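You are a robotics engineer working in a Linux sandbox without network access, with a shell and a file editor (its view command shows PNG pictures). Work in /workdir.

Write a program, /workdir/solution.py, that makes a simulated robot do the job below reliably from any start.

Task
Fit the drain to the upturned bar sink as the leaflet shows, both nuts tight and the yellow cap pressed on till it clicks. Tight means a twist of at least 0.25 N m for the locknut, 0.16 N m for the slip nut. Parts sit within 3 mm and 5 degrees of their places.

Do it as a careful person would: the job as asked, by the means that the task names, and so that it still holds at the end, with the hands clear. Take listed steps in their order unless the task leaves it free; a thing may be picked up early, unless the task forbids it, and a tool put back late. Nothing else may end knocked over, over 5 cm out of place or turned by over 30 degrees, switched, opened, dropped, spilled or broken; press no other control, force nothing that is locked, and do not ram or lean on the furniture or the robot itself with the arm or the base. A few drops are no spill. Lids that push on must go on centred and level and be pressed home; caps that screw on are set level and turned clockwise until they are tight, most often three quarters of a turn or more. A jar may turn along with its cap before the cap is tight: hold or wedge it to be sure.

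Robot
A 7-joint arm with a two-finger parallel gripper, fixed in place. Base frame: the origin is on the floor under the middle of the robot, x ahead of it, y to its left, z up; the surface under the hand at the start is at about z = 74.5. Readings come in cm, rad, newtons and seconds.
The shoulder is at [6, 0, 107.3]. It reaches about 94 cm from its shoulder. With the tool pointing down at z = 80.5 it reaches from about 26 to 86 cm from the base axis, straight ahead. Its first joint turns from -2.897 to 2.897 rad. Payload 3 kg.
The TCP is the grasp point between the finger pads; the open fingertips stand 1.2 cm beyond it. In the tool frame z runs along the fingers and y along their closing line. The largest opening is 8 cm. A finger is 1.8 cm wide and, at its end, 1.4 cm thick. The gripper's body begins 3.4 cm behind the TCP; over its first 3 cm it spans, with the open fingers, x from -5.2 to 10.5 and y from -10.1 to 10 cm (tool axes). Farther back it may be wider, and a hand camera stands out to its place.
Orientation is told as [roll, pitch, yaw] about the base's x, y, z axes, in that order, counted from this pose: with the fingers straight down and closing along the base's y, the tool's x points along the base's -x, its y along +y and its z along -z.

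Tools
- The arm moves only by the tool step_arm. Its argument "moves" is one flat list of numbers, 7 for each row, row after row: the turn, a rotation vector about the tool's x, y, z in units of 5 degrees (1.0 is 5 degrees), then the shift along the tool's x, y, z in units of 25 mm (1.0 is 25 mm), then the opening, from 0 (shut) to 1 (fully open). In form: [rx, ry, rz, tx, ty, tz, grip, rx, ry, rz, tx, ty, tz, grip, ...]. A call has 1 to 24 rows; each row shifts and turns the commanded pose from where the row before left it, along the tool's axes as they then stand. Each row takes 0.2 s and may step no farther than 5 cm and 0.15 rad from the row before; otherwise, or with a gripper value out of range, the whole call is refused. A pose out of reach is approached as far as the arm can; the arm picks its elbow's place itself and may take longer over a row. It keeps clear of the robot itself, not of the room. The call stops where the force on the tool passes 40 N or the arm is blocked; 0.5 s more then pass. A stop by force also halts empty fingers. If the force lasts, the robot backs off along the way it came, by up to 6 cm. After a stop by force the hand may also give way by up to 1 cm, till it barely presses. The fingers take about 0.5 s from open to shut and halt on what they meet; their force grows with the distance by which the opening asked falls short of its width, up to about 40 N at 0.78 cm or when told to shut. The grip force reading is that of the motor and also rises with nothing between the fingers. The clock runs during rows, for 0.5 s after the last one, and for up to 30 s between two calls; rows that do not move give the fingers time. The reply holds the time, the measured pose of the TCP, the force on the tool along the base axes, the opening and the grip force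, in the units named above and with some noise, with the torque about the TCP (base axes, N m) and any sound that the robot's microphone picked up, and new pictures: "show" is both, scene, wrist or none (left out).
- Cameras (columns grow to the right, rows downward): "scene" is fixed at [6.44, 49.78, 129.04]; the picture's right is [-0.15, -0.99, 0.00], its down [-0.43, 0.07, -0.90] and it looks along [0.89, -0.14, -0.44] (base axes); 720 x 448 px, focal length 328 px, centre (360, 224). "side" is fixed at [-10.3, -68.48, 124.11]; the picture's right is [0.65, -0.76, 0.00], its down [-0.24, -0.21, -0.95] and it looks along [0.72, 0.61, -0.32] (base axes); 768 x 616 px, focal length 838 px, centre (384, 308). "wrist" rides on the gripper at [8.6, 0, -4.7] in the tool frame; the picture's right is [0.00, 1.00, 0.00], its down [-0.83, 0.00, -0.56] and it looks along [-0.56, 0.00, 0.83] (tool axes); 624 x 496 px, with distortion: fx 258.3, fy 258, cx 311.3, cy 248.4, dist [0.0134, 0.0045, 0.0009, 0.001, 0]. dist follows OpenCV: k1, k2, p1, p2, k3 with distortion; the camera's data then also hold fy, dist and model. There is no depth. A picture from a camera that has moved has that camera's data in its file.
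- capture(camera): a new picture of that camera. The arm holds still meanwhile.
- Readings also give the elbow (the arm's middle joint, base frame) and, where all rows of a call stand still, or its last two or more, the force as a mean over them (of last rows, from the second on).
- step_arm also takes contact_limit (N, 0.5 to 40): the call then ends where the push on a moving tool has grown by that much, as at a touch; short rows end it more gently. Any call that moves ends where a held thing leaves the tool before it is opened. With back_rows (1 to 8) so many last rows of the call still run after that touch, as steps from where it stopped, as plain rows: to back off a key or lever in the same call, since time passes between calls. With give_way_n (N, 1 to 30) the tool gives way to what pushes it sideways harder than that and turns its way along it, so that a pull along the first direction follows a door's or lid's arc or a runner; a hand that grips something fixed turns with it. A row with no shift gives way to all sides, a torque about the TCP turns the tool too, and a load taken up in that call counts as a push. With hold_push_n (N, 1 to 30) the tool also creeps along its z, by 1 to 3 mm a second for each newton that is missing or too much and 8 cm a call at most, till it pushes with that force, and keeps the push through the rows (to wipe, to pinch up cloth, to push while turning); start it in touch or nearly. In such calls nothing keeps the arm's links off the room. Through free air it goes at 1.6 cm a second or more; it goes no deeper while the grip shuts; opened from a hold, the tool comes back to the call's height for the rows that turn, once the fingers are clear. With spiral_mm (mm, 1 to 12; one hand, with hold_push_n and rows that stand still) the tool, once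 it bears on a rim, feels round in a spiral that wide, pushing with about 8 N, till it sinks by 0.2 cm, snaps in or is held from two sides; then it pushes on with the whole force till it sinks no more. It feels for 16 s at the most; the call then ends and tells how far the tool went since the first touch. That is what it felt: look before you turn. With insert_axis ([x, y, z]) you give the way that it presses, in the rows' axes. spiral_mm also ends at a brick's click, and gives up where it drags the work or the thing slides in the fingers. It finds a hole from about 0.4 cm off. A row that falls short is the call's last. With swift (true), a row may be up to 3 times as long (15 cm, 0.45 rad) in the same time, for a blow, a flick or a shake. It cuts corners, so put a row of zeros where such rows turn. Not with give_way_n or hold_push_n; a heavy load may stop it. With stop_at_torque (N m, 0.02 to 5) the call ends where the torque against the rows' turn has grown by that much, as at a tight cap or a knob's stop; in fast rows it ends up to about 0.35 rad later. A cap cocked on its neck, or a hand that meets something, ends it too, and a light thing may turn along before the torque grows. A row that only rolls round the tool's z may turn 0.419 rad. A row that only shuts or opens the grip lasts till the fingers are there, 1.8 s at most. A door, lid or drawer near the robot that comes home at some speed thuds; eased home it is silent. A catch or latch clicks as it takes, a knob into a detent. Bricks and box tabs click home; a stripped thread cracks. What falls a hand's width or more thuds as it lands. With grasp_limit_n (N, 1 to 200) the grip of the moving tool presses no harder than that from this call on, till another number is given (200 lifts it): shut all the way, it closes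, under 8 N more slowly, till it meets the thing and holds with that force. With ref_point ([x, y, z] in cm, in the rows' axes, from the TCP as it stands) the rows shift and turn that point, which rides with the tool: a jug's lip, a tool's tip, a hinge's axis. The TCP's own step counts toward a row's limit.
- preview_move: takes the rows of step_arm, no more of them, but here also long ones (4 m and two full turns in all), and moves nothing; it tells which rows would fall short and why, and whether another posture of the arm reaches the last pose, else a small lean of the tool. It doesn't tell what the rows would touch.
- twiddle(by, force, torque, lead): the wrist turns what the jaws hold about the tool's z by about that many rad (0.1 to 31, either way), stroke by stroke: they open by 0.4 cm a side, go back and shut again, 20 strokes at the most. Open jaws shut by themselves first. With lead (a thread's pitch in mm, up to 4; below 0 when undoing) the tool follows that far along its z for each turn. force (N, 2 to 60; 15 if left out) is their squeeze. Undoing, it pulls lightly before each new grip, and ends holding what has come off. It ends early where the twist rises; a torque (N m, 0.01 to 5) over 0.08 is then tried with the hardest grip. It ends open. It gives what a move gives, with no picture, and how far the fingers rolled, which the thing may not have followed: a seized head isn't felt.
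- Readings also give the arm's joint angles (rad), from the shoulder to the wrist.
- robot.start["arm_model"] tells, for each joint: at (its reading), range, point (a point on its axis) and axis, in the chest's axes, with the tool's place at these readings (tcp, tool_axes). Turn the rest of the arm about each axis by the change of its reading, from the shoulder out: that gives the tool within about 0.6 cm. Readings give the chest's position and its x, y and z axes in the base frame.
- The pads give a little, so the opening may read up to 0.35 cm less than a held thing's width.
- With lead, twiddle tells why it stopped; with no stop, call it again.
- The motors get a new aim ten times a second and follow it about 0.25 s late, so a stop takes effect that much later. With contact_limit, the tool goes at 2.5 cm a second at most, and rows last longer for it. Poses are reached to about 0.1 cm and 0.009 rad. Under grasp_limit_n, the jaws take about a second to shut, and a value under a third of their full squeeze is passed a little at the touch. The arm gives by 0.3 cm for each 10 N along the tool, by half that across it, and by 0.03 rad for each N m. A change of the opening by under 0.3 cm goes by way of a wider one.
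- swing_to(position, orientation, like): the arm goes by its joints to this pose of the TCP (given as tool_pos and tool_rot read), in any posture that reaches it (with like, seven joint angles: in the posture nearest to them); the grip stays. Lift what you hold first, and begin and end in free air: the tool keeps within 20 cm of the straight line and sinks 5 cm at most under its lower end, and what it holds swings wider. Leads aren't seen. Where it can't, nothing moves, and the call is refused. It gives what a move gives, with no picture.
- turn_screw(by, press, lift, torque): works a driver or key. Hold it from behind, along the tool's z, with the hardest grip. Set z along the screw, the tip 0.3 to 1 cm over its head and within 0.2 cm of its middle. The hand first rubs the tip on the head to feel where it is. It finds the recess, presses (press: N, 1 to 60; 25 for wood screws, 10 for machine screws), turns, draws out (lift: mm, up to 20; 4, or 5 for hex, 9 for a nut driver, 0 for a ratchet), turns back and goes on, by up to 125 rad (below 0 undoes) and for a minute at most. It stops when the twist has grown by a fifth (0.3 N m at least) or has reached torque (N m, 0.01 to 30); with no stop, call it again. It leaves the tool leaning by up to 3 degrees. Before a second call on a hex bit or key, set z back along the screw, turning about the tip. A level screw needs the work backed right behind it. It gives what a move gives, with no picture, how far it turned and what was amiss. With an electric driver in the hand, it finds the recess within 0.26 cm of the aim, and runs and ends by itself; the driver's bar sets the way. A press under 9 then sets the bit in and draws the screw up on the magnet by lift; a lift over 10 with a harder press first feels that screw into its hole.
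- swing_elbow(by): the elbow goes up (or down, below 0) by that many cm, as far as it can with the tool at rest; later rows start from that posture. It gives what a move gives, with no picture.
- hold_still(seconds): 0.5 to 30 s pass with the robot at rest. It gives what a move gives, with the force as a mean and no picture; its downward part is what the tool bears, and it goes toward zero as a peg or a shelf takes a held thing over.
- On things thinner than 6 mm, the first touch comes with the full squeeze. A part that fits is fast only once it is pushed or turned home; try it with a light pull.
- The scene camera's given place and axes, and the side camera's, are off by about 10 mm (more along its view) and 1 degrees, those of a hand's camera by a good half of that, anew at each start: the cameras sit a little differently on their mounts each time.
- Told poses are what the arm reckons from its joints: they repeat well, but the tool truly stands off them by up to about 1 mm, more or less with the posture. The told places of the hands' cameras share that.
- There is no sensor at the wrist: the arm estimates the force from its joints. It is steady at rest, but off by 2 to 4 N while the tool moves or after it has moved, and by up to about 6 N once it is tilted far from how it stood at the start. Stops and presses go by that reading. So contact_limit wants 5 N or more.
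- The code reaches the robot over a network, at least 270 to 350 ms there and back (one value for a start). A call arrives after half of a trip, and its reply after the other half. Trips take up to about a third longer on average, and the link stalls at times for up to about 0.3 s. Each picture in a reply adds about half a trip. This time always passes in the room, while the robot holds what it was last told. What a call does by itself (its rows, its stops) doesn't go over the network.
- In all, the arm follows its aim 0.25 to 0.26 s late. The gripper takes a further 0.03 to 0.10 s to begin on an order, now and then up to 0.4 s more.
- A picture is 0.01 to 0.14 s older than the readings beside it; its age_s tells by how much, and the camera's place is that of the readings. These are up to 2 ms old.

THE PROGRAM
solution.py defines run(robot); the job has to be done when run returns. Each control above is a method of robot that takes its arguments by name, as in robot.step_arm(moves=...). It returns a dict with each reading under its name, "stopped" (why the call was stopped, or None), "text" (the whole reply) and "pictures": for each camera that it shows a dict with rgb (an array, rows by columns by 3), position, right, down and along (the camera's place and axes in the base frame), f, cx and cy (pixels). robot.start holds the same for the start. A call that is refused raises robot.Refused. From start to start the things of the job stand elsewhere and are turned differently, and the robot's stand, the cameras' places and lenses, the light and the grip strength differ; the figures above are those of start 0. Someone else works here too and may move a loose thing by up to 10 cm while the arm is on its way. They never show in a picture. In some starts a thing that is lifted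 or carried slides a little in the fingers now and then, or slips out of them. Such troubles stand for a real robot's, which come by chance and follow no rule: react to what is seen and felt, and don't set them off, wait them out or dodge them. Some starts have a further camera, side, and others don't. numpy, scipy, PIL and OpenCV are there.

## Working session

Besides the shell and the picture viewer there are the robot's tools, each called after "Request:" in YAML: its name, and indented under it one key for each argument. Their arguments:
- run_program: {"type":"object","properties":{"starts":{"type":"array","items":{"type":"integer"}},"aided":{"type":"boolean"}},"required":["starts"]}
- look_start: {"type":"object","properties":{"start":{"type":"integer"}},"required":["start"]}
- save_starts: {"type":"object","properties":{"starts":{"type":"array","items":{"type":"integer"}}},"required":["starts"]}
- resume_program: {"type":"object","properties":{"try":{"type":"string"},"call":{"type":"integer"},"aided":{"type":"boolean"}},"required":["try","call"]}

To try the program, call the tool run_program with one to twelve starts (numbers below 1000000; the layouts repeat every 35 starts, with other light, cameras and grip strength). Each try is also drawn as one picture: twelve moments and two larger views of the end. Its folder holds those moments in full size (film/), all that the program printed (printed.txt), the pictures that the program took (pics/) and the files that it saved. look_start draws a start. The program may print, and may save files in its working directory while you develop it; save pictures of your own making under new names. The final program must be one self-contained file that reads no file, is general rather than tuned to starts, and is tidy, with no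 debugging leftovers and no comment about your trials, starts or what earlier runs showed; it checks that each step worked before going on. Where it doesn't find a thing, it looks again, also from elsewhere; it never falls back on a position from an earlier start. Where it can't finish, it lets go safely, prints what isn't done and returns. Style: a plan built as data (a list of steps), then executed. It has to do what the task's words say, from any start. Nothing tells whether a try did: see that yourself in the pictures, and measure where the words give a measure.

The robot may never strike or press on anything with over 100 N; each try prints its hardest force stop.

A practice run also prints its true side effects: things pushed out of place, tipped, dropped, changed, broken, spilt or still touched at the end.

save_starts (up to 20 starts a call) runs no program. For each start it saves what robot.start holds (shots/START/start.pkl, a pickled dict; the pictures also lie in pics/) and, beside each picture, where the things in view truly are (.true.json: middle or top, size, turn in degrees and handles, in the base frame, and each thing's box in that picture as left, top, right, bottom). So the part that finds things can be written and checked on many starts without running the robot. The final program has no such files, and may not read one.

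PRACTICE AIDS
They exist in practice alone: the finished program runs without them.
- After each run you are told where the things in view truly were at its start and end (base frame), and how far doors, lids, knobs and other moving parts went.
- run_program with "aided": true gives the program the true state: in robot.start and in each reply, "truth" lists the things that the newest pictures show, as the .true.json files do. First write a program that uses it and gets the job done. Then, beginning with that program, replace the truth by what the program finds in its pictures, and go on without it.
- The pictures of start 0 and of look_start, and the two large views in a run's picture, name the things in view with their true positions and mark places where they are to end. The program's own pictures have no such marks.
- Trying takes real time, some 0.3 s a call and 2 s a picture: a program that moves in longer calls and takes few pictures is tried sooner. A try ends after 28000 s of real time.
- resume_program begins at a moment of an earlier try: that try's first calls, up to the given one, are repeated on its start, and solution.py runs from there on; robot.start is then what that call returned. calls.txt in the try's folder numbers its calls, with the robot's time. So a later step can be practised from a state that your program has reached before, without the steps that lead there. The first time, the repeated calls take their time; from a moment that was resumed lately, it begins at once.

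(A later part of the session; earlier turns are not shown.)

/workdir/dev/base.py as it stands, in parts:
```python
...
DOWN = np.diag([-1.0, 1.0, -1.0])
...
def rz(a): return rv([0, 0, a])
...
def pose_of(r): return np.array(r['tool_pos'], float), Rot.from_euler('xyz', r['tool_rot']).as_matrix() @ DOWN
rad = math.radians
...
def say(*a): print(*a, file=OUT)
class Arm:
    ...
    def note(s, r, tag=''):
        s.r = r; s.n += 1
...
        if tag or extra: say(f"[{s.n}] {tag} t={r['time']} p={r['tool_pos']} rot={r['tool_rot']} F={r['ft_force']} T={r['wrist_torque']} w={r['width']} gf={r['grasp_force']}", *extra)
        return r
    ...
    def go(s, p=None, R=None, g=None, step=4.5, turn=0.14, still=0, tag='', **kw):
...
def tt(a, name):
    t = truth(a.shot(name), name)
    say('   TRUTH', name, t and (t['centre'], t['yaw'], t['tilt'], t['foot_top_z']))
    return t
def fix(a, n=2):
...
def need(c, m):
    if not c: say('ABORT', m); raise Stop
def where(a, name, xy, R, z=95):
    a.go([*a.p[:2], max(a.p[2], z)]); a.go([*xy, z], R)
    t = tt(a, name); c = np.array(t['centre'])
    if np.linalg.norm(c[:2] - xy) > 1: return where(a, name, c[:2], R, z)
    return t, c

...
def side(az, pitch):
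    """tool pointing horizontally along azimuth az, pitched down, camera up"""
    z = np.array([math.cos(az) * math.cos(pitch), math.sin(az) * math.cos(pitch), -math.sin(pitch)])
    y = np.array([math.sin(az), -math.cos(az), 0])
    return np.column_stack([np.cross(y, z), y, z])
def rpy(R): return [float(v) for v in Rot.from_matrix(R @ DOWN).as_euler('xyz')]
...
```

```bash
cd /workdir; tail -1 runs/018_start0/calls.txt; cat > dev/e5.py <<'EOF'
def seq(a, robot):
    D = np.array([67.07, -7.03]); name = 'test cap'; a.g = 0.8
    t, c = where(a, name, [59.8, -35.5], rz(rad(-30)) @ DOWN, 104); xy = c[:2]
    a.go([*xy, 80], g=0.75); a.go([*xy, 77.2], step=1, tag='at'); fix(a, 1)
    r = a.go(g=0, grasp_limit_n=15, still=6, tag='grip'); need(r['width'] > 3.5, 'grip'); tt(a, name)
    a.go([*xy, 103]); r = a.go([*D, 103]);  need(r['width'] > 3.5, 'grip'); a.go([*D, 101], step=1); fix(a, 1); tt(a, name)
    a.go([*D, 97.5], contact_limit=6, step=0.2, tag='down'); tt(a, name)
    a.go(g=0.75, still=3, tag='open'); tt(a, name); a.go([*D, 103]); a.go(g=0, still=3)
    a.go([*D, 98], contact_limit=6, step=0.2, tag='touch'); tt(a, name)
    z = a.p[2]
    for k in range(1, 7):
        r = a.go(a.p - [0, 0, 0.15], tag='press'); t = tt(a, name)
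        if r['stopped'] or r['ft_force'][2] > 27: break
    a.go([*D, 104]); tt(a, name); tt(a, 'tailpiece')
EOF
cat dev/base.py dev/e5.py > solution.py; python3 - <<'EOF'
import json,glob,numpy as np
for i in range(35):
    T={}
    for f in glob.glob(f'/workdir/shots/{i}/pics/*.true.json'):
        for t in json.load(open(f))['things']: T[t['name']]=t
    far=[(n[:6],round(np.hypot(t['centre'][0]-6,t['centre'][1]),1),t['tilt']) for n,t in T.items() if np.hypot(t['centre'][0]-6,t['centre'][1])>77]
    if far: print(i,[(a,float(b),c) for a,b,c in far])
EOF
```

```text
332 642.0 s capture
0 [('tailpi', 78.6, 0)]
1 [('tailpi', 79.2, 92), ('test c', 81.9, 0)]
2 [('fricti', 77.7, 0), ('flange', 78.2, 0), ('tailpi', 77.9, 0), ('slip n', 82.9, 0)]
3 [('slip n', 85.8, 22)]
4 [('slip n', 78.0, 26)]
5 [('locknu', 78.3, 0)]
6 [('fricti', 77.7, 0), ('slip n', 88.9, 16), ('test c', 77.5, 0)]
7 [('fricti', 77.7, 0), ('flange', 82.6, 0)]
8 [('fricti', 77.7, 0), ('flange', 78.1, 0), ('tailpi', 89.1, 0), ('locknu', 77.5, 0), ('slip n', 87.2, 0)]
9 [('test c', 82.2, 0)]
14 [('tailpi', 79.3, 0), ('test c', 79.3, 20)]
16 [('test c', 78.1, 34)]
17 [('slip n', 79.3, 0)]
18 [('locknu', 82.0, 0), ('test c', 80.5, 0)]
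19 [('slip n', 81.8, 0)]
20 [('fricti', 79.2, 0), ('locknu', 77.6, 14), ('test c', 88.4, 31)]
23 [('tailpi', 77.1, 0)]
24 [('fricti', 79.2, 0), ('locknu', 77.5, 0), ('test c', 84.6, 0)]
26 [('locknu', 77.9, 0)]
27 [('flange', 77.2, 0)]
29 [('flange', 79.4, 0)]
30 [('tailpi', 90.4, 0), ('slip n', 81.8, 0)]
33 [('tailpi', 80.7, 0)]
```

Request:
resume_program:
  try: "018_start0"
  call: 330
  aided: true

```text
start 0: the program ran to its end; ended at 658 s after 10 calls; force stops 2, the hardest at 55 N; side effects: drain tail is still touched; drain cap is still touched; picture: runs/019_start0/film.png
truly, at the start (base frame, cm): rubber gasket middle [59.5, 12.0, 76.6], turned -90.0 degrees; friction ring middle [69.0, 12.0, 76.6], turned -90.0 degrees; flanged washer middle [67.6, -35.8, 76.3], turned 136.0 degrees; tailpiece middle [75.2, -37.3, 79.9], turned 100.0 degrees; locknut middle [46.9, 5.1, 75.0], turned -107.0 degrees; slip nut middle [50.3, -21.1, 75.4], turned -10.0 degrees; test cap middle [59.3, -37.2, 76.5], turned 70.0 degrees
truly, at the end (base frame, cm): rubber gasket middle [67.1, -7.1, 86.6], turned -92.0 degrees; friction ring middle [67.0, -7.1, 86.9], turned -93.0 degrees; tailpiece middle [67.2, -7.0, 94.4], turned 100.0 degrees; locknut middle [67.1, -7.0, 87.5], turned 119.0 degrees; slip nut middle [67.1, -7.0, 89.9], turned -11.0 degrees; test cap middle [67.2, -7.1, 98.2], turned 70.0 degrees; bar sink middle [67.1, -7.0, 82.9], turned -93.0 degrees; sink jig board middle [67.1, -7.0, 75.7], turned -90.0 degrees; drain leaflet middle [93.4, 26.0, 87.8], turned -92.0 degrees
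```

```bash
/workdir/dev/o | sed -e 's/rot=.*F=/F=/; s/T=.*w=/w=/' | cut -c1-200
```

```text
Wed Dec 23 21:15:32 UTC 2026
/workdir/runs/019_start0
   TRUTH test cap ([67.1, -7.0, 98.2], 69.0, 0, [97.3, 99.0])
   TRUTH test cap ([67.1, -7.0, 98.2], 69.0, 0, [97.3, 99.0])
[7]  t=652.9 p=[67.15, -7.0, 95.53] F=[-3.4, 1.4, 6.1] w=6.01 gf=0.0 stopped in row 4: the force on the tool passed its limit at 40 N (the readings are from after the stop); the commanded pose is now 
[8] at t=654.5 p=[67.39, -7.04, 95.53] F=[-3.0, -0.9, 7.2] w=6.01 gf=0.1 stopped in row 4: the force on the tool passed its limit at 55 N (the readings are from after the stop); the commanded pose is 
[10] grip t=657.9 p=[67.37, -7.06, 95.51] F=[-2.1, 1.0, 8.1] w=3.35 gf=2.0
ABORT grip
```

```bash
cd /workdir; ls; cat dev/base.py; ls dev runs
```

```text
dev
pics
runs
shots
solution.py
start0
import math, pickle, time
import numpy as np
import cv2
from scipy.spatial.transform import Rotation as Rot

DOWN = np.diag([-1.0, 1.0, -1.0])
def rv(v): return Rot.from_rotvec(np.asarray(v, float)).as_matrix()
def rz(a): return rv([0, 0, a])
def ry(a): return rv([0, a, 0])
def rx(a): return rv([a, 0, 0])
def logr(R): return Rot.from_matrix(R).as_rotvec()
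def pose_of(r): return np.array(r['tool_pos'], float), Rot.from_euler('xyz', r['tool_rot']).as_matrix() @ DOWN
rad = math.radians
LOG = []
OUT = open('out.txt', 'w', buffering=1)
def say(*a): print(*a, file=OUT)
class Arm:
    def __init__(s, robot):
        s.robot = robot; s.r = robot.start; s.p, s.R = pose_of(s.r); s.g = 1.0; s.n = 0
    def note(s, r, tag=''):
        s.r = r; s.n += 1
        extra = [l for l in r['text'].split('\n') if not l.startswith(('time', 'tool_', 'ft_force', 'wrist_t', 'width', 'grasp_f', 'joint an', 'elbow', 'chest', 'joints allow', 'stops so far', 'mean force'))]
        extra = [l.replace('the force on the tool changed by as much as was asked; the commanded pose now lies on the row\'s line, as far along as the tool got', 'TOUCH') for l in extra]
        if tag or extra: say(f"[{s.n}] {tag} t={r['time']} p={r['tool_pos']} rot={r['tool_rot']} F={r['ft_force']} T={r['wrist_torque']} w={r['width']} gf={r['grasp_force']}", *extra)
        return r
    def rows(s, p0, R0, p1, R1, g, step=4.5, turn=0.14):
        w = logr(R0.T @ R1)
        n = max(1, math.ceil(np.linalg.norm(p1 - p0) / step), math.ceil(np.linalg.norm(w) / turn))
        out = []
        for i in range(n):
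            Ri = R0 @ rv(w * i / n)
            out.append([*(w / n / rad(5)), *(Ri.T @ (p1 - p0) / n / 2.5), g])
        return out
    def go(s, p=None, R=None, g=None, step=4.5, turn=0.14, still=0, tag='', **kw):
        p0, R0 = pose_of(s.r)
        p = s.p if p is None else np.array(p, float); R = s.R if R is None else R
        if g is not None: s.g = g
        rows = s.rows(p0, R0, p, R, s.g, step, turn) + [[0] * 6 + [s.g]] * still
        while rows:
            part, rows = rows[:24], rows[24:]
            r = s.note(s.robot.step_arm(moves=[float(x) for row in part for x in row], **kw), tag)
            if r['stopped']: break
        s.p, s.R = p, R
        if r['stopped']: s.p, s.R = pose_of(r)
        return r
    def shot(s, tag='', cam='wrist'):
        r = s.robot.capture(camera=cam)
        LOG.append((tag, r)); s.n += 1
        return r
    def save(s):
        pickle.dump(LOG, open('log.pkl', 'wb'))
def truth(r, name):
    for t in r.get('truth', []):
        if t['name'] == name: return t

def tt(a, name):
    t = truth(a.shot(name), name)
    say('   TRUTH', name, t and (t['centre'], t['yaw'], t['tilt'], t['foot_top_z']))
    return t
def fix(a, n=2):
    for i in range(n): a.go()
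class Stop(Exception): pass
def need(c, m):
    if not c: say('ABORT', m); raise Stop
def where(a, name, xy, R, z=95):
    a.go([*a.p[:2], max(a.p[2], z)]); a.go([*xy, z], R)
    t = tt(a, name); c = np.array(t['centre'])
    if np.linalg.norm(c[:2] - xy) > 1: return where(a, name, c[:2], R, z)
    return t, c

def run(robot):
    a = Arm(robot)
    try: seq(a, robot)
    except Stop: pass
    a.save()
def side(az, pitch):
    """tool pointing horizontally along azimuth az, pitched down, camera up"""
    z = np.array([math.cos(az) * math.cos(pitch), math.sin(az) * math.cos(pitch), -math.sin(pitch)])
    y = np.array([math.sin(az), -math.cos(az), 0])
    return np.column_stack([np.cross(y, z), y, z])
def rpy(R): return [float(v) for v in Rot.from_matrix(R @ DOWN).as_euler('xyz')]
def orbit(a, c, ang, n=None, dz=0.0, g=None, tag='', **kw):
    """turn the hand about the vertical through c"""
    if g is not None: a.g = g
    n = n or max(1, math.ceil(abs(ang) / 0.14))
    p, R = pose_of(a.r); c = np.array([c[0], c[1], 0.0]); rows = []
    for i in range(n):
        Q = rz(ang / n); p1 = c + Q @ (p - c) + [0, 0, dz / n]
        rows += [*(R.T @ [0, 0, ang / n] / rad(5)), *(R.T @ (p1 - p) / 2.5), a.g]
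        p, R = p1, Q @ R
    r = a.note(a.robot.step_arm(moves=[float(x) for x in rows], **kw), tag)
    a.p, a.R = pose_of(r)
    return r
dev:
base.py
e1.py
e2.py
e3.py
e4.py
e5.py
e6.py
mont.py
o

runs:
003_start0
004_start0
005_start0
006_start0
007_start0
008_start0
009_start0
010_start0
011_start0
012_start0
013_start0
014_start0
015_start0
016_start0
017_start0
018_start0
019_start0
```

View /workdir/start0/pics/000_scene.png

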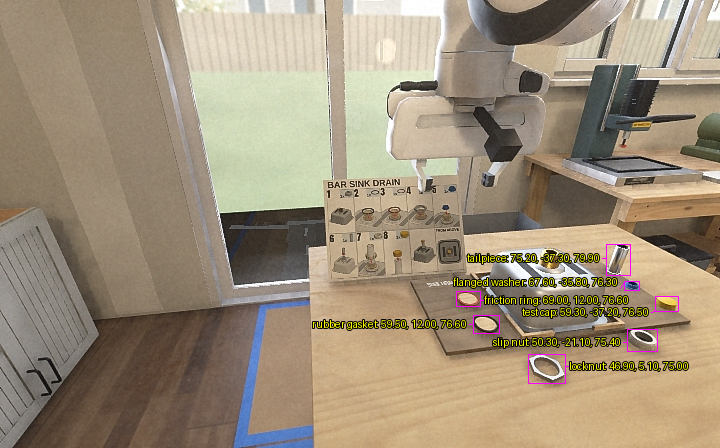

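View /workdir/start0/pics/000_wrist.png

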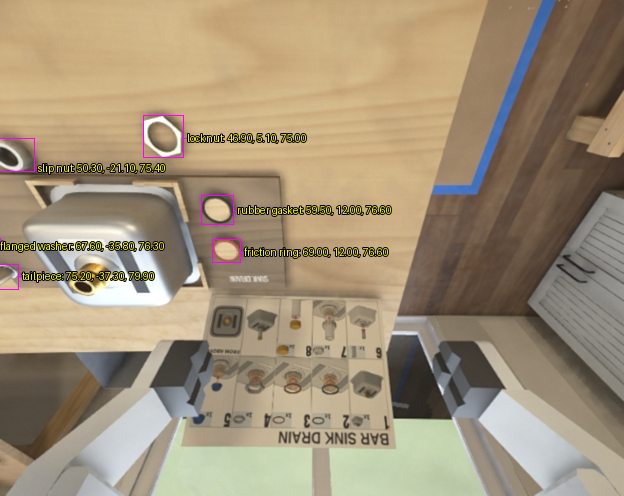

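```bash
cd /workdir; ls shots/0 shots/0/pics; cat shots/0/pics/*scene.true.json | head -60; cat dev/e6.py; tail -5 runs/017_start0/calls.txt
```

```text
shots/0:
pics
start.pkl

shots/0/pics:
000_scene.json
000_scene.png
000_scene.true.json
000_side.json
000_side.png
000_side.true.json
000_wrist.json
000_wrist.png
000_wrist.true.json
{"time_s": 0.0, "things": [{"name": "rubber gasket", "centre": [59.5, 12.0, 76.6], "size": [5.8, 5.8, 0.3], "yaw": -90.0, "tilt": 0, "foot_top_z": [76.5, 76.8], "box": [473, 315, 499, 333]}, {"name": "friction ring", "centre": [69.0, 12.0, 76.6], "size": [5.8, 5.8, 0.2], "yaw": -90.0, "tilt": 0, "foot_top_z": [76.5, 76.7], "box": [456, 291, 480, 306]}, {"name": "flanged washer", "centre": [67.6, -35.8, 76.3], "size": [3.3, 3.3, 1.2], "yaw": 136.0, "tilt": 0, "foot_top_z": [75.7, 76.8], "box": [624, 281, 639, 290]}, {"name": "tailpiece", "centre": [75.2, -37.3, 79.9], "size": [3.7, 3.7, 8.5], "yaw": 100.0, "tilt": 0, "foot_top_z": [75.7, 84.2], "box": [606, 244, 630, 275]}, {"name": "locknut", "centre": [46.9, 5.1, 75.0], "size": [5.7, 6.6, 1.0], "yaw": -107.0, "tilt": 0, "foot_top_z": [74.5, 75.5], "box": [528, 354, 565, 383]}, {"name": "slip nut", "centre": [50.3, -21.1, 75.4], "size": [4.8, 4.8, 1.8], "yaw": -10.0, "tilt": 0, "foot_top_z": [74.5, 76.3], "box": [627, 329, 657, 351]}, {"name": "test cap", "centre": [59.3, -37.2, 76.5], "size": [3.9, 3.9, 1.7], "yaw": 70.0, "tilt": 0, "foot_top_z": [75.7, 77.4], "box": [655, 296, 678, 311]}]}def seq(a, robot):
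    a.g = 0.9; name = 'locknut'
    a.go(g=1, still=1); a.go(a.p + [0, 0, 0.2])
    t = tt(a, name); D = np.array(t['centre'][:2])
    R = rz(rad((t['yaw'] + 90 + 30) % 60 - 30)) @ DOWN
    a.go([*D, 88.7], R); fix(a, 1)
    r = a.go(g=0, still=4, grasp_limit_n=200, tag='grip')
    for k in range(26):
        r = a.go(a.p, rz(rad(-1.5)) @ a.R, still=2)
        s = a.shot(); t = truth(s, name); b = truth(s, 'bar sink'); j = truth(s, 'sink jig board')
        say(k, round(math.degrees(r['tool_rot'][2]), 1), r['wrist_torque'][2], r['ft_force'], r['width'], t['yaw'], t['centre'], b and b['yaw'], j and j['yaw'])
    a.go(g=1, still=2, tag='open')
291 588.5 s step_arm
292 589.8 s step_arm
293 591.7 s step_arm
294 592.1 s capture
295 593.5 s step_arm
```

```bash
cd /workdir; cat > dev/lay.py <<'E'
import json,glob,pickle,numpy as np
def layout(i):
    T={}
    for f in sorted(glob.glob(f'/workdir/shots/{i}/pics/*.true.json')):
        d=json.load(open(f))
        d=d if isinstance(d,list) else d.get('things',d)
        for t in d: T[t['name']]=t
    return T
if __name__=='__main__':
    for i in range(35):
        T=layout(i); s=pickle.load(open(f'/workdir/shots/{i}/start.pkl','rb'))
        print(i,'tcp',s['tool_pos'],np.round(s['tool_rot'],2),list(s['pictures']))
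        print('   ',' | '.join(f"{k.split()[0][:5]} {t['centre'][0]:.0f},{t['centre'][1]:.0f},{t['centre'][2]:.1f} t{t['tilt']:.0f}" for k,t in T.items() if 'centre' in t))
E
python3 dev/lay.py
```

```text
0 tcp [46.05, 30.08, 117.14] [-0.  0.  0.] ['scene', 'wrist', 'side']
    rubbe 60,12,76.6 t0 | frict 69,12,76.6 t0 | flang 68,-36,76.3 t0 | tailp 75,-37,79.9 t0 | lockn 47,5,75.0 t0 | slip 50,-21,75.4 t0 | test 59,-37,76.5 t0
1 tcp [37.11, 31.23, 111.38] [ 0.  0. -0.] ['scene', 'wrist', 'side']
    rubbe 34,58,76.6 t0 | frict 40,64,76.6 t0 | flang 64,20,76.3 t0 | tailp 81,25,76.2 t92 | lockn 25,72,75.0 t0 | slip 45,32,75.4 t0 | test 73,47,76.5 t0 | bar 52,50,82.9 t0 | sink 52,50,75.7 t0
2 tcp [47.96, 26.4, 116.94] [0. 0. 0.] ['scene', 'wrist', 'side']
    rubbe 37,61,76.6 t0 | frict 44,68,76.6 t0 | flang 72,43,76.3 t0 | tailp 75,36,79.9 t0 | lockn 30,52,75.0 t0 | slip 83,31,75.4 t0 | test 73,22,75.3 t0 | bar 56,53,82.9 t0
3 tcp [37.75, 26.39, 112.16] [0. 0. 0.] ['scene', 'wrist', 'side']
    rubbe 34,58,76.6 t0 | frict 40,64,76.6 t0 | flang 64,36,76.3 t0 | tailp 59,20,78.7 t0 | lockn 29,70,76.2 t21 | slip 81,41,76.2 t22 | test 69,28,76.5 t0 | bar 52,50,82.9 t0
4 tcp [39.38, -21.79, 108.18] [0. 0. 0.] ['scene', 'wrist', 'side']
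    rubbe 60,22,76.6 t0 | frict 69,22,76.6 t0 | flang 75,-20,76.3 t0 | tailp 68,-30,78.7 t0 | lockn 77,24,76.2 t0 | slip 79,-28,76.4 t26 | test 60,-27,76.5 t0 | bar 67,3,82.9 t0
5 tcp [39.97, 9.28, 108.26] [0. 0. 0.] ['scene', 'wrist', 'side']
    rubbe 64,27,76.6 t0 | frict 74,27,76.6 t0 | flang 81,-15,76.3 t0 | tailp 59,-25,78.7 t0 | lockn 74,38,76.2 t0 | slip 54,6,75.4 t0 | test 79,-24,76.2 t33 | bar 72,8,82.9 t0
6 tcp [40.25, 8.03, 110.68] [0. 0. 0.] ['scene', 'wrist', 'side']
    rubbe 37,61,76.6 t0 | frict 44,68,76.6 t0 | flang 57,32,76.0 t40 | tailp 62,29,79.9 t0 | lockn 27,44,75.0 t0 | slip 87,37,76.0 t16 | test 79,27,75.3 t0
7 tcp [29.34, 38.67, 112.6] [0. 0. 0.] ['scene', 'wrist', 'side']
    rubbe 37,61,76.6 t0 | frict 44,68,76.6 t0 | flang 84,27,75.1 t0 | tailp 51,35,78.7 t0 | lockn 29,68,76.2 t0 | slip 66,22,76.1 t18 | test 70,27,76.5 t0 | bar 56,53,82.9 t0
8 tcp [41.22, 19.25, 116.45] [0. 0. 0.] ['scene', 'wrist', 'side']
    rubbe 37,61,76.6 t0 | frict 44,68,76.6 t0 | flang 77,33,76.3 t0 | tailp 85,41,79.9 t0 | lockn 33,73,76.2 t0 | slip 77,51,76.6 t0 | test 65,40,76.5 t0
9 tcp [26.55, 49.29, 114.15] [0. 0. 0.] ['scene', 'wrist', 'side']
    rubbe 37,54,76.6 t0 | frict 44,61,76.6 t0 | flang 60,16,75.1 t0 | tailp 72,25,79.9 t0 | lockn 35,69,76.2 t22 | slip 73,14,75.4 t0 | test 78,39,76.5 t0 | bar 56,46,82.9 t0
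10 tcp [38.99, 35.21, 113.19] [0. 0. 0.] ['scene', 'wrist', 'side']
    rubbe 37,54,76.6 t0 | frict 44,61,76.6 t0 | flang 63,16,75.1 t0 | tailp 47,31,78.7 t0 | lockn 34,66,76.2 t0 | slip 73,14,75.4 t0 | test 73,31,76.5 t0 | bar 56,46,82.9 t0 | sink 56,46,75.7 t0
11 tcp [40.93, -26.0, 115.31] [0. 0. 0.] ['scene', 'wrist', 'side']
    rubbe 60,22,76.6 t0 | frict 69,22,76.6 t0 | flang 44,-24,75.1 t0 | tailp 72,-18,79.9 t0 | lockn 65,32,76.2 t0 | slip 50,5,75.4 t0 | test 50,-4,75.3 t0
12 tcp [46.21, 23.3, 110.78] [0. 0. 0.] ['scene', 'wrist', 'side']
    rubbe 60,12,76.6 t0 | frict 69,12,76.6 t0 | flang 53,-24,75.9 t35 | tailp 74,-25,79.9 t0 | lockn 64,30,75.0 t0 | slip 49,-14,75.4 t0 | test 53,-37,76.1 t26
13 tcp [41.74, -30.61, 113.51] [0. 0. 0.] ['scene', 'wrist', 'side']
    rubbe 60,17,76.6 t0 | frict 69,17,76.6 t0 | flang 52,-24,75.7 t24 | tailp 61,-28,79.9 t0 | lockn 69,28,76.2 t0 | slip 75,-22,76.6 t0 | test 70,-36,75.3 t0
14 tcp [40.79, 15.43, 117.46] [0. 0. 0.] ['scene', 'wrist', 'side']
    rubbe 60,12,76.6 t0 | frict 69,12,76.6 t0 | flang 44,-19,75.1 t0 | tailp 80,-28,79.9 t0 | lockn 58,26,75.7 t13 | slip 62,-38,76.4 t29 | test 75,-40,76.0 t20
15 tcp [51.91, 20.33, 112.16] [0. 0. 0.] ['scene', 'wrist', 'side']
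    rubbe 60,12,76.6 t0 | frict 69,12,76.6 t0 | flang 66,-24,76.3 t0 | tailp 49,-27,78.7 t0 | lockn 71,21,76.2 t0 | slip 75,-29,76.6 t0 | test 70,-40,75.3 t0 | bar 67,-7,82.9 t0
16 tcp [49.62, 17.75, 115.83] [-0.  0.  0.] ['scene', 'wrist', 'side']
    rubbe 19,72,76.6 t0 | flang 44,40,76.3 t0 | tailp 49,52,79.9 t0 | lockn 13,53,75.0 t0 | slip 33,44,75.4 t0 | test 68,48,76.3 t34
17 tcp [43.01, 28.65, 111.29] [0. 0. 0.] ['scene', 'wrist', 'side']
    rubbe 60,17,76.6 t0 | frict 69,17,76.6 t0 | flang 64,-27,76.3 t0 | tailp 77,-23,79.9 t0 | lockn 56,27,76.2 t0 | slip 79,-32,76.6 t0 | test 59,-20,76.5 t0
18 tcp [14.62, 45.4, 116.85] [0. 0. 0.] ['scene', 'wrist', 'side']
    rubbe 34,58,76.6 t0 | frict 40,64,76.6 t0 | flang 58,15,75.1 t0 | tailp 64,30,79.9 t0 | lockn 46,72,76.2 t0 | slip 56,25,76.2 t22 | test 74,43,76.5 t0
19 tcp [0.25, 43.57, 116.93] [0. 0. 0.] ['scene', 'wrist', 'side']
    rubbe 34,58,76.6 t0 | frict 40,64,76.6 t0 | flang 44,35,75.1 t0 | tailp 74,32,79.9 t0 | lockn 25,64,76.2 t0 | slip 79,38,76.6 t0 | test 61,31,76.5 t0
20 tcp [17.35, 52.63, 111.17] [ 0.  0. -0.] ['scene', 'wrist', 'side']
    rubbe 34,65,76.6 t0 | frict 40,71,76.6 t0 | flang 70,29,75.7 t25 | tailp 33,49,78.7 t0 | lockn 25,75,75.8 t14 | slip 55,31,76.0 t16 | test 83,44,76.2 t31 | bar 52,57,82.9 t0
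21 tcp [54.47, 5.22, 116.03] [0. 0. 0.] ['scene', 'wrist', 'side']
    rubbe 54,12,76.6 t0 | frict 64,12,76.6 t0 | flang 57,-27,76.3 t0 | tailp 46,-31,78.7 t0 | lockn 57,33,75.0 t0 | slip 65,-26,76.6 t0 | test 44,-18,75.3 t0 | bar 62,-7,82.9 t0 | sink 62,-7,75.7 t0
22 tcp [39.62, 3.67, 115.25] [ 0. -0.  0.] ['scene', 'wrist', 'side']
    rubbe 34,58,76.6 t0 | frict 40,64,76.6 t0 | flang 47,28,75.1 t0 | tailp 58,33,79.9 t0 | lockn 23,63,76.1 t19 | slip 41,37,75.4 t0 | test 64,38,76.5 t0
23 tcp [52.63, -9.68, 110.16] [0. 0. 0.] ['scene', 'wrist', 'side']
    rubbe 60,12,76.6 t0 | frict 69,12,76.6 t0 | flang 50,-42,75.1 t0 | tailp 73,-38,79.9 t0 | lockn 72,21,76.2 t0 | slip 50,-12,75.4 t0 | test 78,-25,76.5 t0 | bar 67,-7,82.9 t0 | sink 67,-7,75.7 t0
24 tcp [37.59, 36.49, 107.02] [ 0. -0. -0.] ['scene', 'wrist', 'side']
    rubbe 34,65,76.6 t0 | frict 40,71,76.6 t0 | flang 66,47,76.3 t0 | tailp 43,42,78.7 t0 | lockn 27,74,76.2 t0 | slip 62,29,76.6 t0 | test 80,41,76.5 t0 | bar 52,57,82.9 t0 | sink 52,57,75.7 t0
25 tcp [35.34, 33.22, 108.69] [-0.  0.  0.] ['scene', 'wrist', 'side']
    rubbe 30,61,76.6 t0 | frict 37,68,76.6 t0 | flang 40,40,75.1 t0 | tailp 76,32,78.7 t0 | lockn 21,43,75.0 t0 | slip 67,30,76.6 t0 | test 63,45,76.5 t0 | bar 49,53,82.9 t0 | sink 49,53,75.7 t0
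26 tcp [34.6, 35.51, 108.35] [0. 0. 0.] ['scene', 'wrist', 'side']
    rubbe 60,27,76.6 t0 | frict 69,27,76.6 t0 | flang 69,-24,75.9 t36 | tailp 49,-2,78.7 t0 | lockn 69,46,75.0 t0 | slip 65,-11,76.6 t0 | test 51,-17,75.3 t0
27 tcp [40.09, 8.85, 115.99] [ 0. -0.  0.] ['scene', 'wrist', 'side']
    rubbe 54,17,76.6 t0 | frict 64,17,76.6 t0 | flang 74,-36,75.1 t0 | tailp 64,-27,79.9 t0 | lockn 59,37,75.0 t0 | slip 68,-19,76.6 t0 | test 58,-38,75.3 t0 | bar 62,-2,82.9 t0
28 tcp [39.08, 12.67, 112.48] [ 0.  0. -0.] ['scene', 'wrist', 'side']
    rubbe 60,27,76.6 t0 | frict 69,27,76.6 t0 | flang 44,7,75.1 t0 | tailp 66,-8,79.9 t0 | lockn 43,23,75.0 t0 | slip 61,-24,76.2 t21 | test 65,-17,76.5 t0 | bar 67,8,82.9 t0
29 tcp [33.09, -35.52, 107.01] [0. 0. 0.] ['scene', 'wrist', 'side']
    rubbe 54,7,76.6 t0 | frict 64,7,76.6 t0 | flang 75,-39,76.3 t0 | tailp 74,-28,79.9 t0 | lockn 66,20,76.0 t19 | slip 49,-39,76.6 t0 | test 47,-31,76.0 t23 | bar 62,-12,82.9 t0
30 tcp [49.41, 14.2, 115.0] [0. 0. 0.] ['scene', 'wrist', 'side']
    rubbe 44,54,76.6 t0 | frict 51,61,76.6 t0 | flang 80,19,76.0 t41 | tailp 86,41,79.9 t0 | lockn 34,56,76.2 t21 | slip 80,34,76.6 t0 | test 57,29,75.3 t0
31 tcp [45.99, 29.66, 110.68] [0. 0. 0.] ['scene', 'wrist', 'side']
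    rubbe 54,27,76.6 t0 | frict 64,27,76.6 t0 | flang 41,8,75.1 t0 | tailp 41,-9,76.2 t92 | lockn 56,38,76.2 t0 | slip 49,-18,76.6 t0 | test 74,-14,76.5 t0 | bar 62,8,82.9 t0 | sink 62,8,75.7 t0
32 tcp [39.68, 27.9, 112.56] [0. 0. 0.] ['scene', 'wrist', 'side']
    rubbe 54,22,76.6 t0 | frict 64,22,76.6 t0 | flang 50,-27,76.3 t0 | tailp 45,-8,78.7 t0 | lockn 63,34,76.2 t0 | slip 44,5,75.4 t0 | test 45,-14,75.3 t0 | bar 62,3,82.9 t0
33 tcp [11.57, 45.11, 115.59] [ 0.  0. -0.] ['scene', 'wrist', 'side']
    rubbe 30,61,76.6 t0 | frict 37,68,76.6 t0 | flang 64,37,76.3 t0 | tailp 72,46,79.9 t0 | lockn 26,74,76.2 t0 | slip 73,31,76.1 t17 | test 70,23,75.3 t0
34 tcp [38.08, 8.6, 109.43] [0. 0. 0.] ['scene', 'wrist', 'side']
    rubbe 54,22,76.6 t0 | frict 64,22,76.6 t0 | flang 49,-14,76.3 t0 | tailp 74,-15,79.9 t0 | lockn 62,33,76.2 t0 | slip 64,-16,76.6 t0 | test 73,-27,76.5 t0 | bar 62,3,82.9 t0 | sink 62,3,75.7 t0
```

```bash
cd /workdir; cat > dev/e7.py <<'E'
def seq(a, robot):
    a.g = 0.85
    a.go(g=0.85, still=2, tag='open')
    a.go(a.p - 7 * a.R[:, 2], tag='back')
    z = a.R[:, 2]; az = math.atan2(z[1], z[0])
    a.go([*a.p[:2], 106], side(az, rad(60)))
    a.go([*a.p[:2], 108], side(az, rad(90)), tag='up')
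    yaw = 0
    R = rz(rad(0)) @ DOWN
    Rn = a.R
    a.go([55, -25, 108], tag='away')
    say(a.r['text'])
    r = robot.swing_to(position=[58, -35, 100], orientation=rpy(R)); a.note(r, 'swing'); a.p, a.R = pose_of(r); a.R = R
    t, c = where(a, 'test cap', np.array([59.3, -37.2]), R)
    a.go([*c[:2], t['foot_top_z'][0] + 1.5], g=0.8); fix(a, 1)
    a.go(g=0, still=4, grasp_limit_n=30, tag='grip')
    a.go([*c[:2], 104], tag='lift')
    a.go([67, -7, 104], tag='over')
    t = tt(a, 'tailpiece'); k = tt(a, 'test cap')
    off = np.array(t['centre'][:2]) - k['centre'][:2]
    a.go(a.p + [*off, -2.5]); fix(a, 1)
    t = tt(a, 'tailpiece'); k = tt(a, 'test cap')
    r = a.go(a.p + [0, 0, -3.5], step=0.2, contact_limit=6, tag='touch')
    tt(a, 'test cap')
    for i in range(14):
        r = a.go(a.p + [0, 0, -0.12], still=2, tag='press')
        tt(a, 'test cap'); 
        if r['stopped'] or r['ft_force'][2] > 28: break
    a.go(g=0.8, still=3, tag='open'); tt(a, 'test cap')
    a.go(a.p + [0, 0, 4]); a.go(g=0, still=3, grasp_limit_n=10)
    r = a.go(a.p + [0, 0, -4], step=0.2, contact_limit=6, tag='touch')
    for i in range(14):
        r = a.go(a.p + [0, 0, -0.12], still=2, tag='press')
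        tt(a, 'test cap'); 
        if r['stopped'] or r['ft_force'][2] > 33: break
    a.go(a.p + [0, 0, 6]);tt(a, 'test cap'); 
E
cat dev/base.py dev/e7.py > solution.py
```

```text
(no output)
```

Request:
resume_program:
  try: "017_start0"
  call: 295
  aided: true

```text
start 0: the program ran to its end; ended at 659 s after 51 calls; force stops 0; side effects: none; picture: runs/020_start0/film.png
truly, at the start (base frame, cm): rubber gasket middle [59.5, 12.0, 76.6], turned -90.0 degrees; friction ring middle [69.0, 12.0, 76.6], turned -90.0 degrees; flanged washer middle [67.6, -35.8, 76.3], turned 136.0 degrees; tailpiece middle [75.2, -37.3, 79.9], turned 100.0 degrees; locknut middle [46.9, 5.1, 75.0], turned -107.0 degrees; slip nut middle [50.3, -21.1, 75.4], turned -10.0 degrees; test cap middle [59.3, -37.2, 76.5], turned 70.0 degrees
truly, at the end (base frame, cm): rubber gasket middle [67.1, -7.1, 86.6], turned -92.0 degrees; friction ring middle [67.0, -7.1, 86.9], turned -93.0 degrees; tailpiece middle [67.1, -7.0, 94.4], turned 100.0 degrees; locknut middle [67.1, -7.0, 87.5], turned 119.0 degrees; slip nut middle [67.1, -7.0, 89.9], turned -11.0 degrees; test cap middle [67.1, -7.0, 98.2], turned 70.0 degrees; bar sink middle [67.1, -7.0, 82.9], turned -93.0 degrees; sink jig board middle [67.1, -7.0, 75.7], turned -90.0 degrees
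```

```bash
cd /workdir; dev/o | cut -c1-260
```

```text
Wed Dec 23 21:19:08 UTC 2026
/workdir/runs/020_start0
[1] open t=594.9 p=[67.0, -7.33, 90.09] rot=[0.0, 1.138, -1.483] F=[1.9, 0.4, 1.3] T=[-0.33, -0.07, 0.06] w=6.85 gf=0.0
[2] back t=596.4 p=[67.53, -13.62, 92.97] rot=[-0.002, 1.138, -1.485] F=[0.9, -0.2, 1.8] T=[-0.26, 0.05, 0.17] w=6.85 gf=0.1
[4] up t=599.9 p=[67.52, -13.63, 108.11] rot=[-0.003, 0.0, -1.485] F=[-1.8, 0.6, 0.3] T=[-0.38, -0.1, -0.06] w=6.85 gf=0.0
[5] away t=601.6 p=[54.99, -25.06, 107.95] rot=[0.007, -0.002, -1.482] F=[-0.3, 0.6, 0.7] T=[-0.03, 0.05, -0.02] w=6.85 gf=0.0
time: 601.6
tool_pos: [54.99, -25.06, 107.95]
tool_rot: [0.007, -0.002, -1.482]
ft_force: [-0.3, 0.6, 0.7]
wrist_torque: [-0.03, 0.05, -0.02]
width: 6.85
grasp_force: 0.0
joint angles: [-0.394, -0.002, -0.08, 2.051, 0.002, 1.087, 1.007]
elbow: [13.3, -3.72, 138.87]
joints allow a turn about the tool's z of: [1.047, -4.538]
chest position: [-0.0, -0.01, 107.31]
chest axes: [[1.0, 0.0, 0.0], [0.0, 1.0, 0.0], [0.0, 0.0, 1.0]]
stops so far: 1, the hardest at 40 N
[6] swing t=604.6 p=[58.01, -35.02, 99.95] rot=[0.003, 0.0, -0.002] F=[-0.2, 1.4, 1.1] T=[-0.34, 0.02, -0.07] w=6.85 gf=0.0
   TRUTH test cap ([59.3, -37.2, 76.5], 70.0, 0, [75.7, 77.4])
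[12] grip t=612.2 p=[59.27, -37.17, 77.18] rot=[0.002, 0.003, 0.002] F=[-1.4, 0.6, 0.7] T=[-0.27, -0.35, -0.09] w=3.8 gf=27.2
[13] lift t=614.3 p=[59.27, -37.21, 103.99] rot=[0.002, 0.003, 0.002] F=[-1.2, 1.9, 0.8] T=[-0.38, -0.34, -0.11] w=3.8 gf=27.8
[14] over t=616.5 p=[67.12, -7.08, 103.89] rot=[-0.004, 0.003, -0.002] F=[-0.5, 1.0, 0.5] T=[-0.04, -0.09, -0.06] w=3.8 gf=27.6
   TRUTH tailpiece ([67.1, -7.0, 94.4], 100.0, 0, [90.2, 98.7])
   TRUTH test cap ([67.2, -7.1, 103.3], 69.0, 0, [102.5, 104.2])
   TRUTH tailpiece ([67.1, -7.0, 94.4], 100.0, 0, [90.2, 98.7])
   TRUTH test cap ([66.9, -6.9, 100.8], 69.0, 0, [100.0, 101.7])
[21] touch t=625.2 p=[66.97, -6.92, 98.91] rot=[-0.003, 0.002, 0.0] F=[-1.8, -0.6, 2.5] T=[0.04, -0.28, -0.13] w=3.8 gf=27.2 stopped in row 16: TOUCH
   TRUTH test cap ([67.0, -6.9, 98.3], 69.0, 0, [97.4, 99.1])
[23] press t=627.3 p=[66.9, -6.91, 98.92] rot=[-0.003, 0.0, 0.0] F=[-1.0, -0.4, 4.2] T=[0.05, -0.21, -0.15] w=3.8 gf=27.0
   TRUTH test cap ([66.9, -6.9, 98.3], 69.0, 0, [97.4, 99.1])
[25] press t=629.5 p=[66.95, -6.93, 98.89] rot=[-0.005, 0.0, 0.0] F=[-1.2, 0.8, 9.5] T=[-0.09, -0.1, -0.13] w=3.8 gf=27.0
   TRUTH test cap ([67.0, -6.9, 98.3], 69.0, 0, [97.4, 99.1])
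[27] press t=631.5 p=[67.04, -6.98, 98.81] rot=[0.002, 0.002, 0.0] F=[-2.4, 0.0, 13.8] T=[-0.13, -0.09, -0.22] w=3.8 gf=27.5 heard: snap
   TRUTH test cap ([67.1, -7.0, 98.2], 69.0, 0, [97.3, 99.0])
[29] press t=633.5 p=[67.02, -6.9, 98.73] rot=[-0.007, -0.002, -0.002] F=[-3.1, -1.4, 18.4] T=[-0.1, -0.42, -0.2] w=3.8 gf=27.5
   TRUTH test cap ([67.0, -6.9, 98.1], 70.0, 0, [97.3, 99.0])
[31] press t=635.6 p=[67.03, -6.89, 98.66] rot=[-0.007, -0.005, -0.002] F=[-1.7, -0.8, 26.1] T=[-0.13, -0.22, -0.15] w=3.8 gf=27.6
   TRUTH test cap ([67.1, -6.9, 98.1], 70.0, 0, [97.3, 99.0])
[33] press t=637.6 p=[67.05, -6.9, 98.64] rot=[-0.003, 0.0, 0.007] F=[-1.3, -1.5, 35.8] T=[-0.09, -0.17, -0.13] w=3.8 gf=27.5
   TRUTH test cap ([67.1, -6.9, 98.1], 70.0, 0, [97.3, 99.0])
[35] open t=639.7 p=[66.73, -6.92, 96.45] rot=[0.007, 0.016, 0.0] F=[-0.8, -0.5, 1.0] T=[-0.13, 0.0, -0.02] w=6.4 gf=0.0
   TRUTH test cap ([67.1, -7.0, 98.2], 70.0, 0, [97.3, 99.0])
[39] touch t=646.6 p=[67.03, -6.85, 100.2] rot=[-0.002, 0.0, -0.002] F=[-0.9, -0.4, 3.1] T=[0.01, -0.02, 0.05] w=0.0 gf=29.5 stopped in row 13: TOUCH
[40] press t=648.0 p=[67.03, -6.86, 100.2] rot=[-0.002, 0.0, -0.002] F=[-1.1, -0.1, 5.2] T=[0.03, -0.03, 0.05] w=0.0 gf=29.2
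   TRUTH test cap ([67.1, -7.0, 98.2], 70.0, 0, [97.3, 99.0])
[42] press t=650.1 p=[67.05, -6.86, 100.19] rot=[-0.003, -0.002, -0.002] F=[-1.4, 0.0, 9.0] T=[-0.03, -0.01, 0.07] w=0.0 gf=29.2
   TRUTH test cap ([67.1, -7.0, 98.2], 70.0, 0, [97.3, 99.0])
[44] press t=652.1 p=[67.05, -6.86, 100.17] rot=[-0.003, -0.003, -0.002] F=[-1.2, -0.4, 16.0] T=[-0.05, 0.14, 0.03] w=0.0 gf=29.3
   TRUTH test cap ([67.1, -7.0, 98.2], 70.0, 0, [97.3, 99.0])
[46] press t=654.2 p=[67.1, -6.87, 100.14] rot=[-0.005, -0.003, 0.0] F=[-1.6, 0.7, 23.3] T=[-0.18, 0.17, 0.07] w=0.0 gf=28.8
   TRUTH test cap ([67.1, -7.0, 98.1], 70.0, 0, [97.3, 99.0])
[48] press t=656.1 p=[67.14, -6.87, 100.12] rot=[-0.009, -0.002, 0.0] F=[-3.7, 0.4, 34.2] T=[-0.05, 0.08, 0.09] w=0.0 gf=29.0
   TRUTH test cap ([67.2, -7.0, 98.1], 70.0, 0, [97.3, 99.0])
   TRUTH test cap ([67.1, -7.0, 98.2], 70.0, 0, [97.3, 99.0])
```

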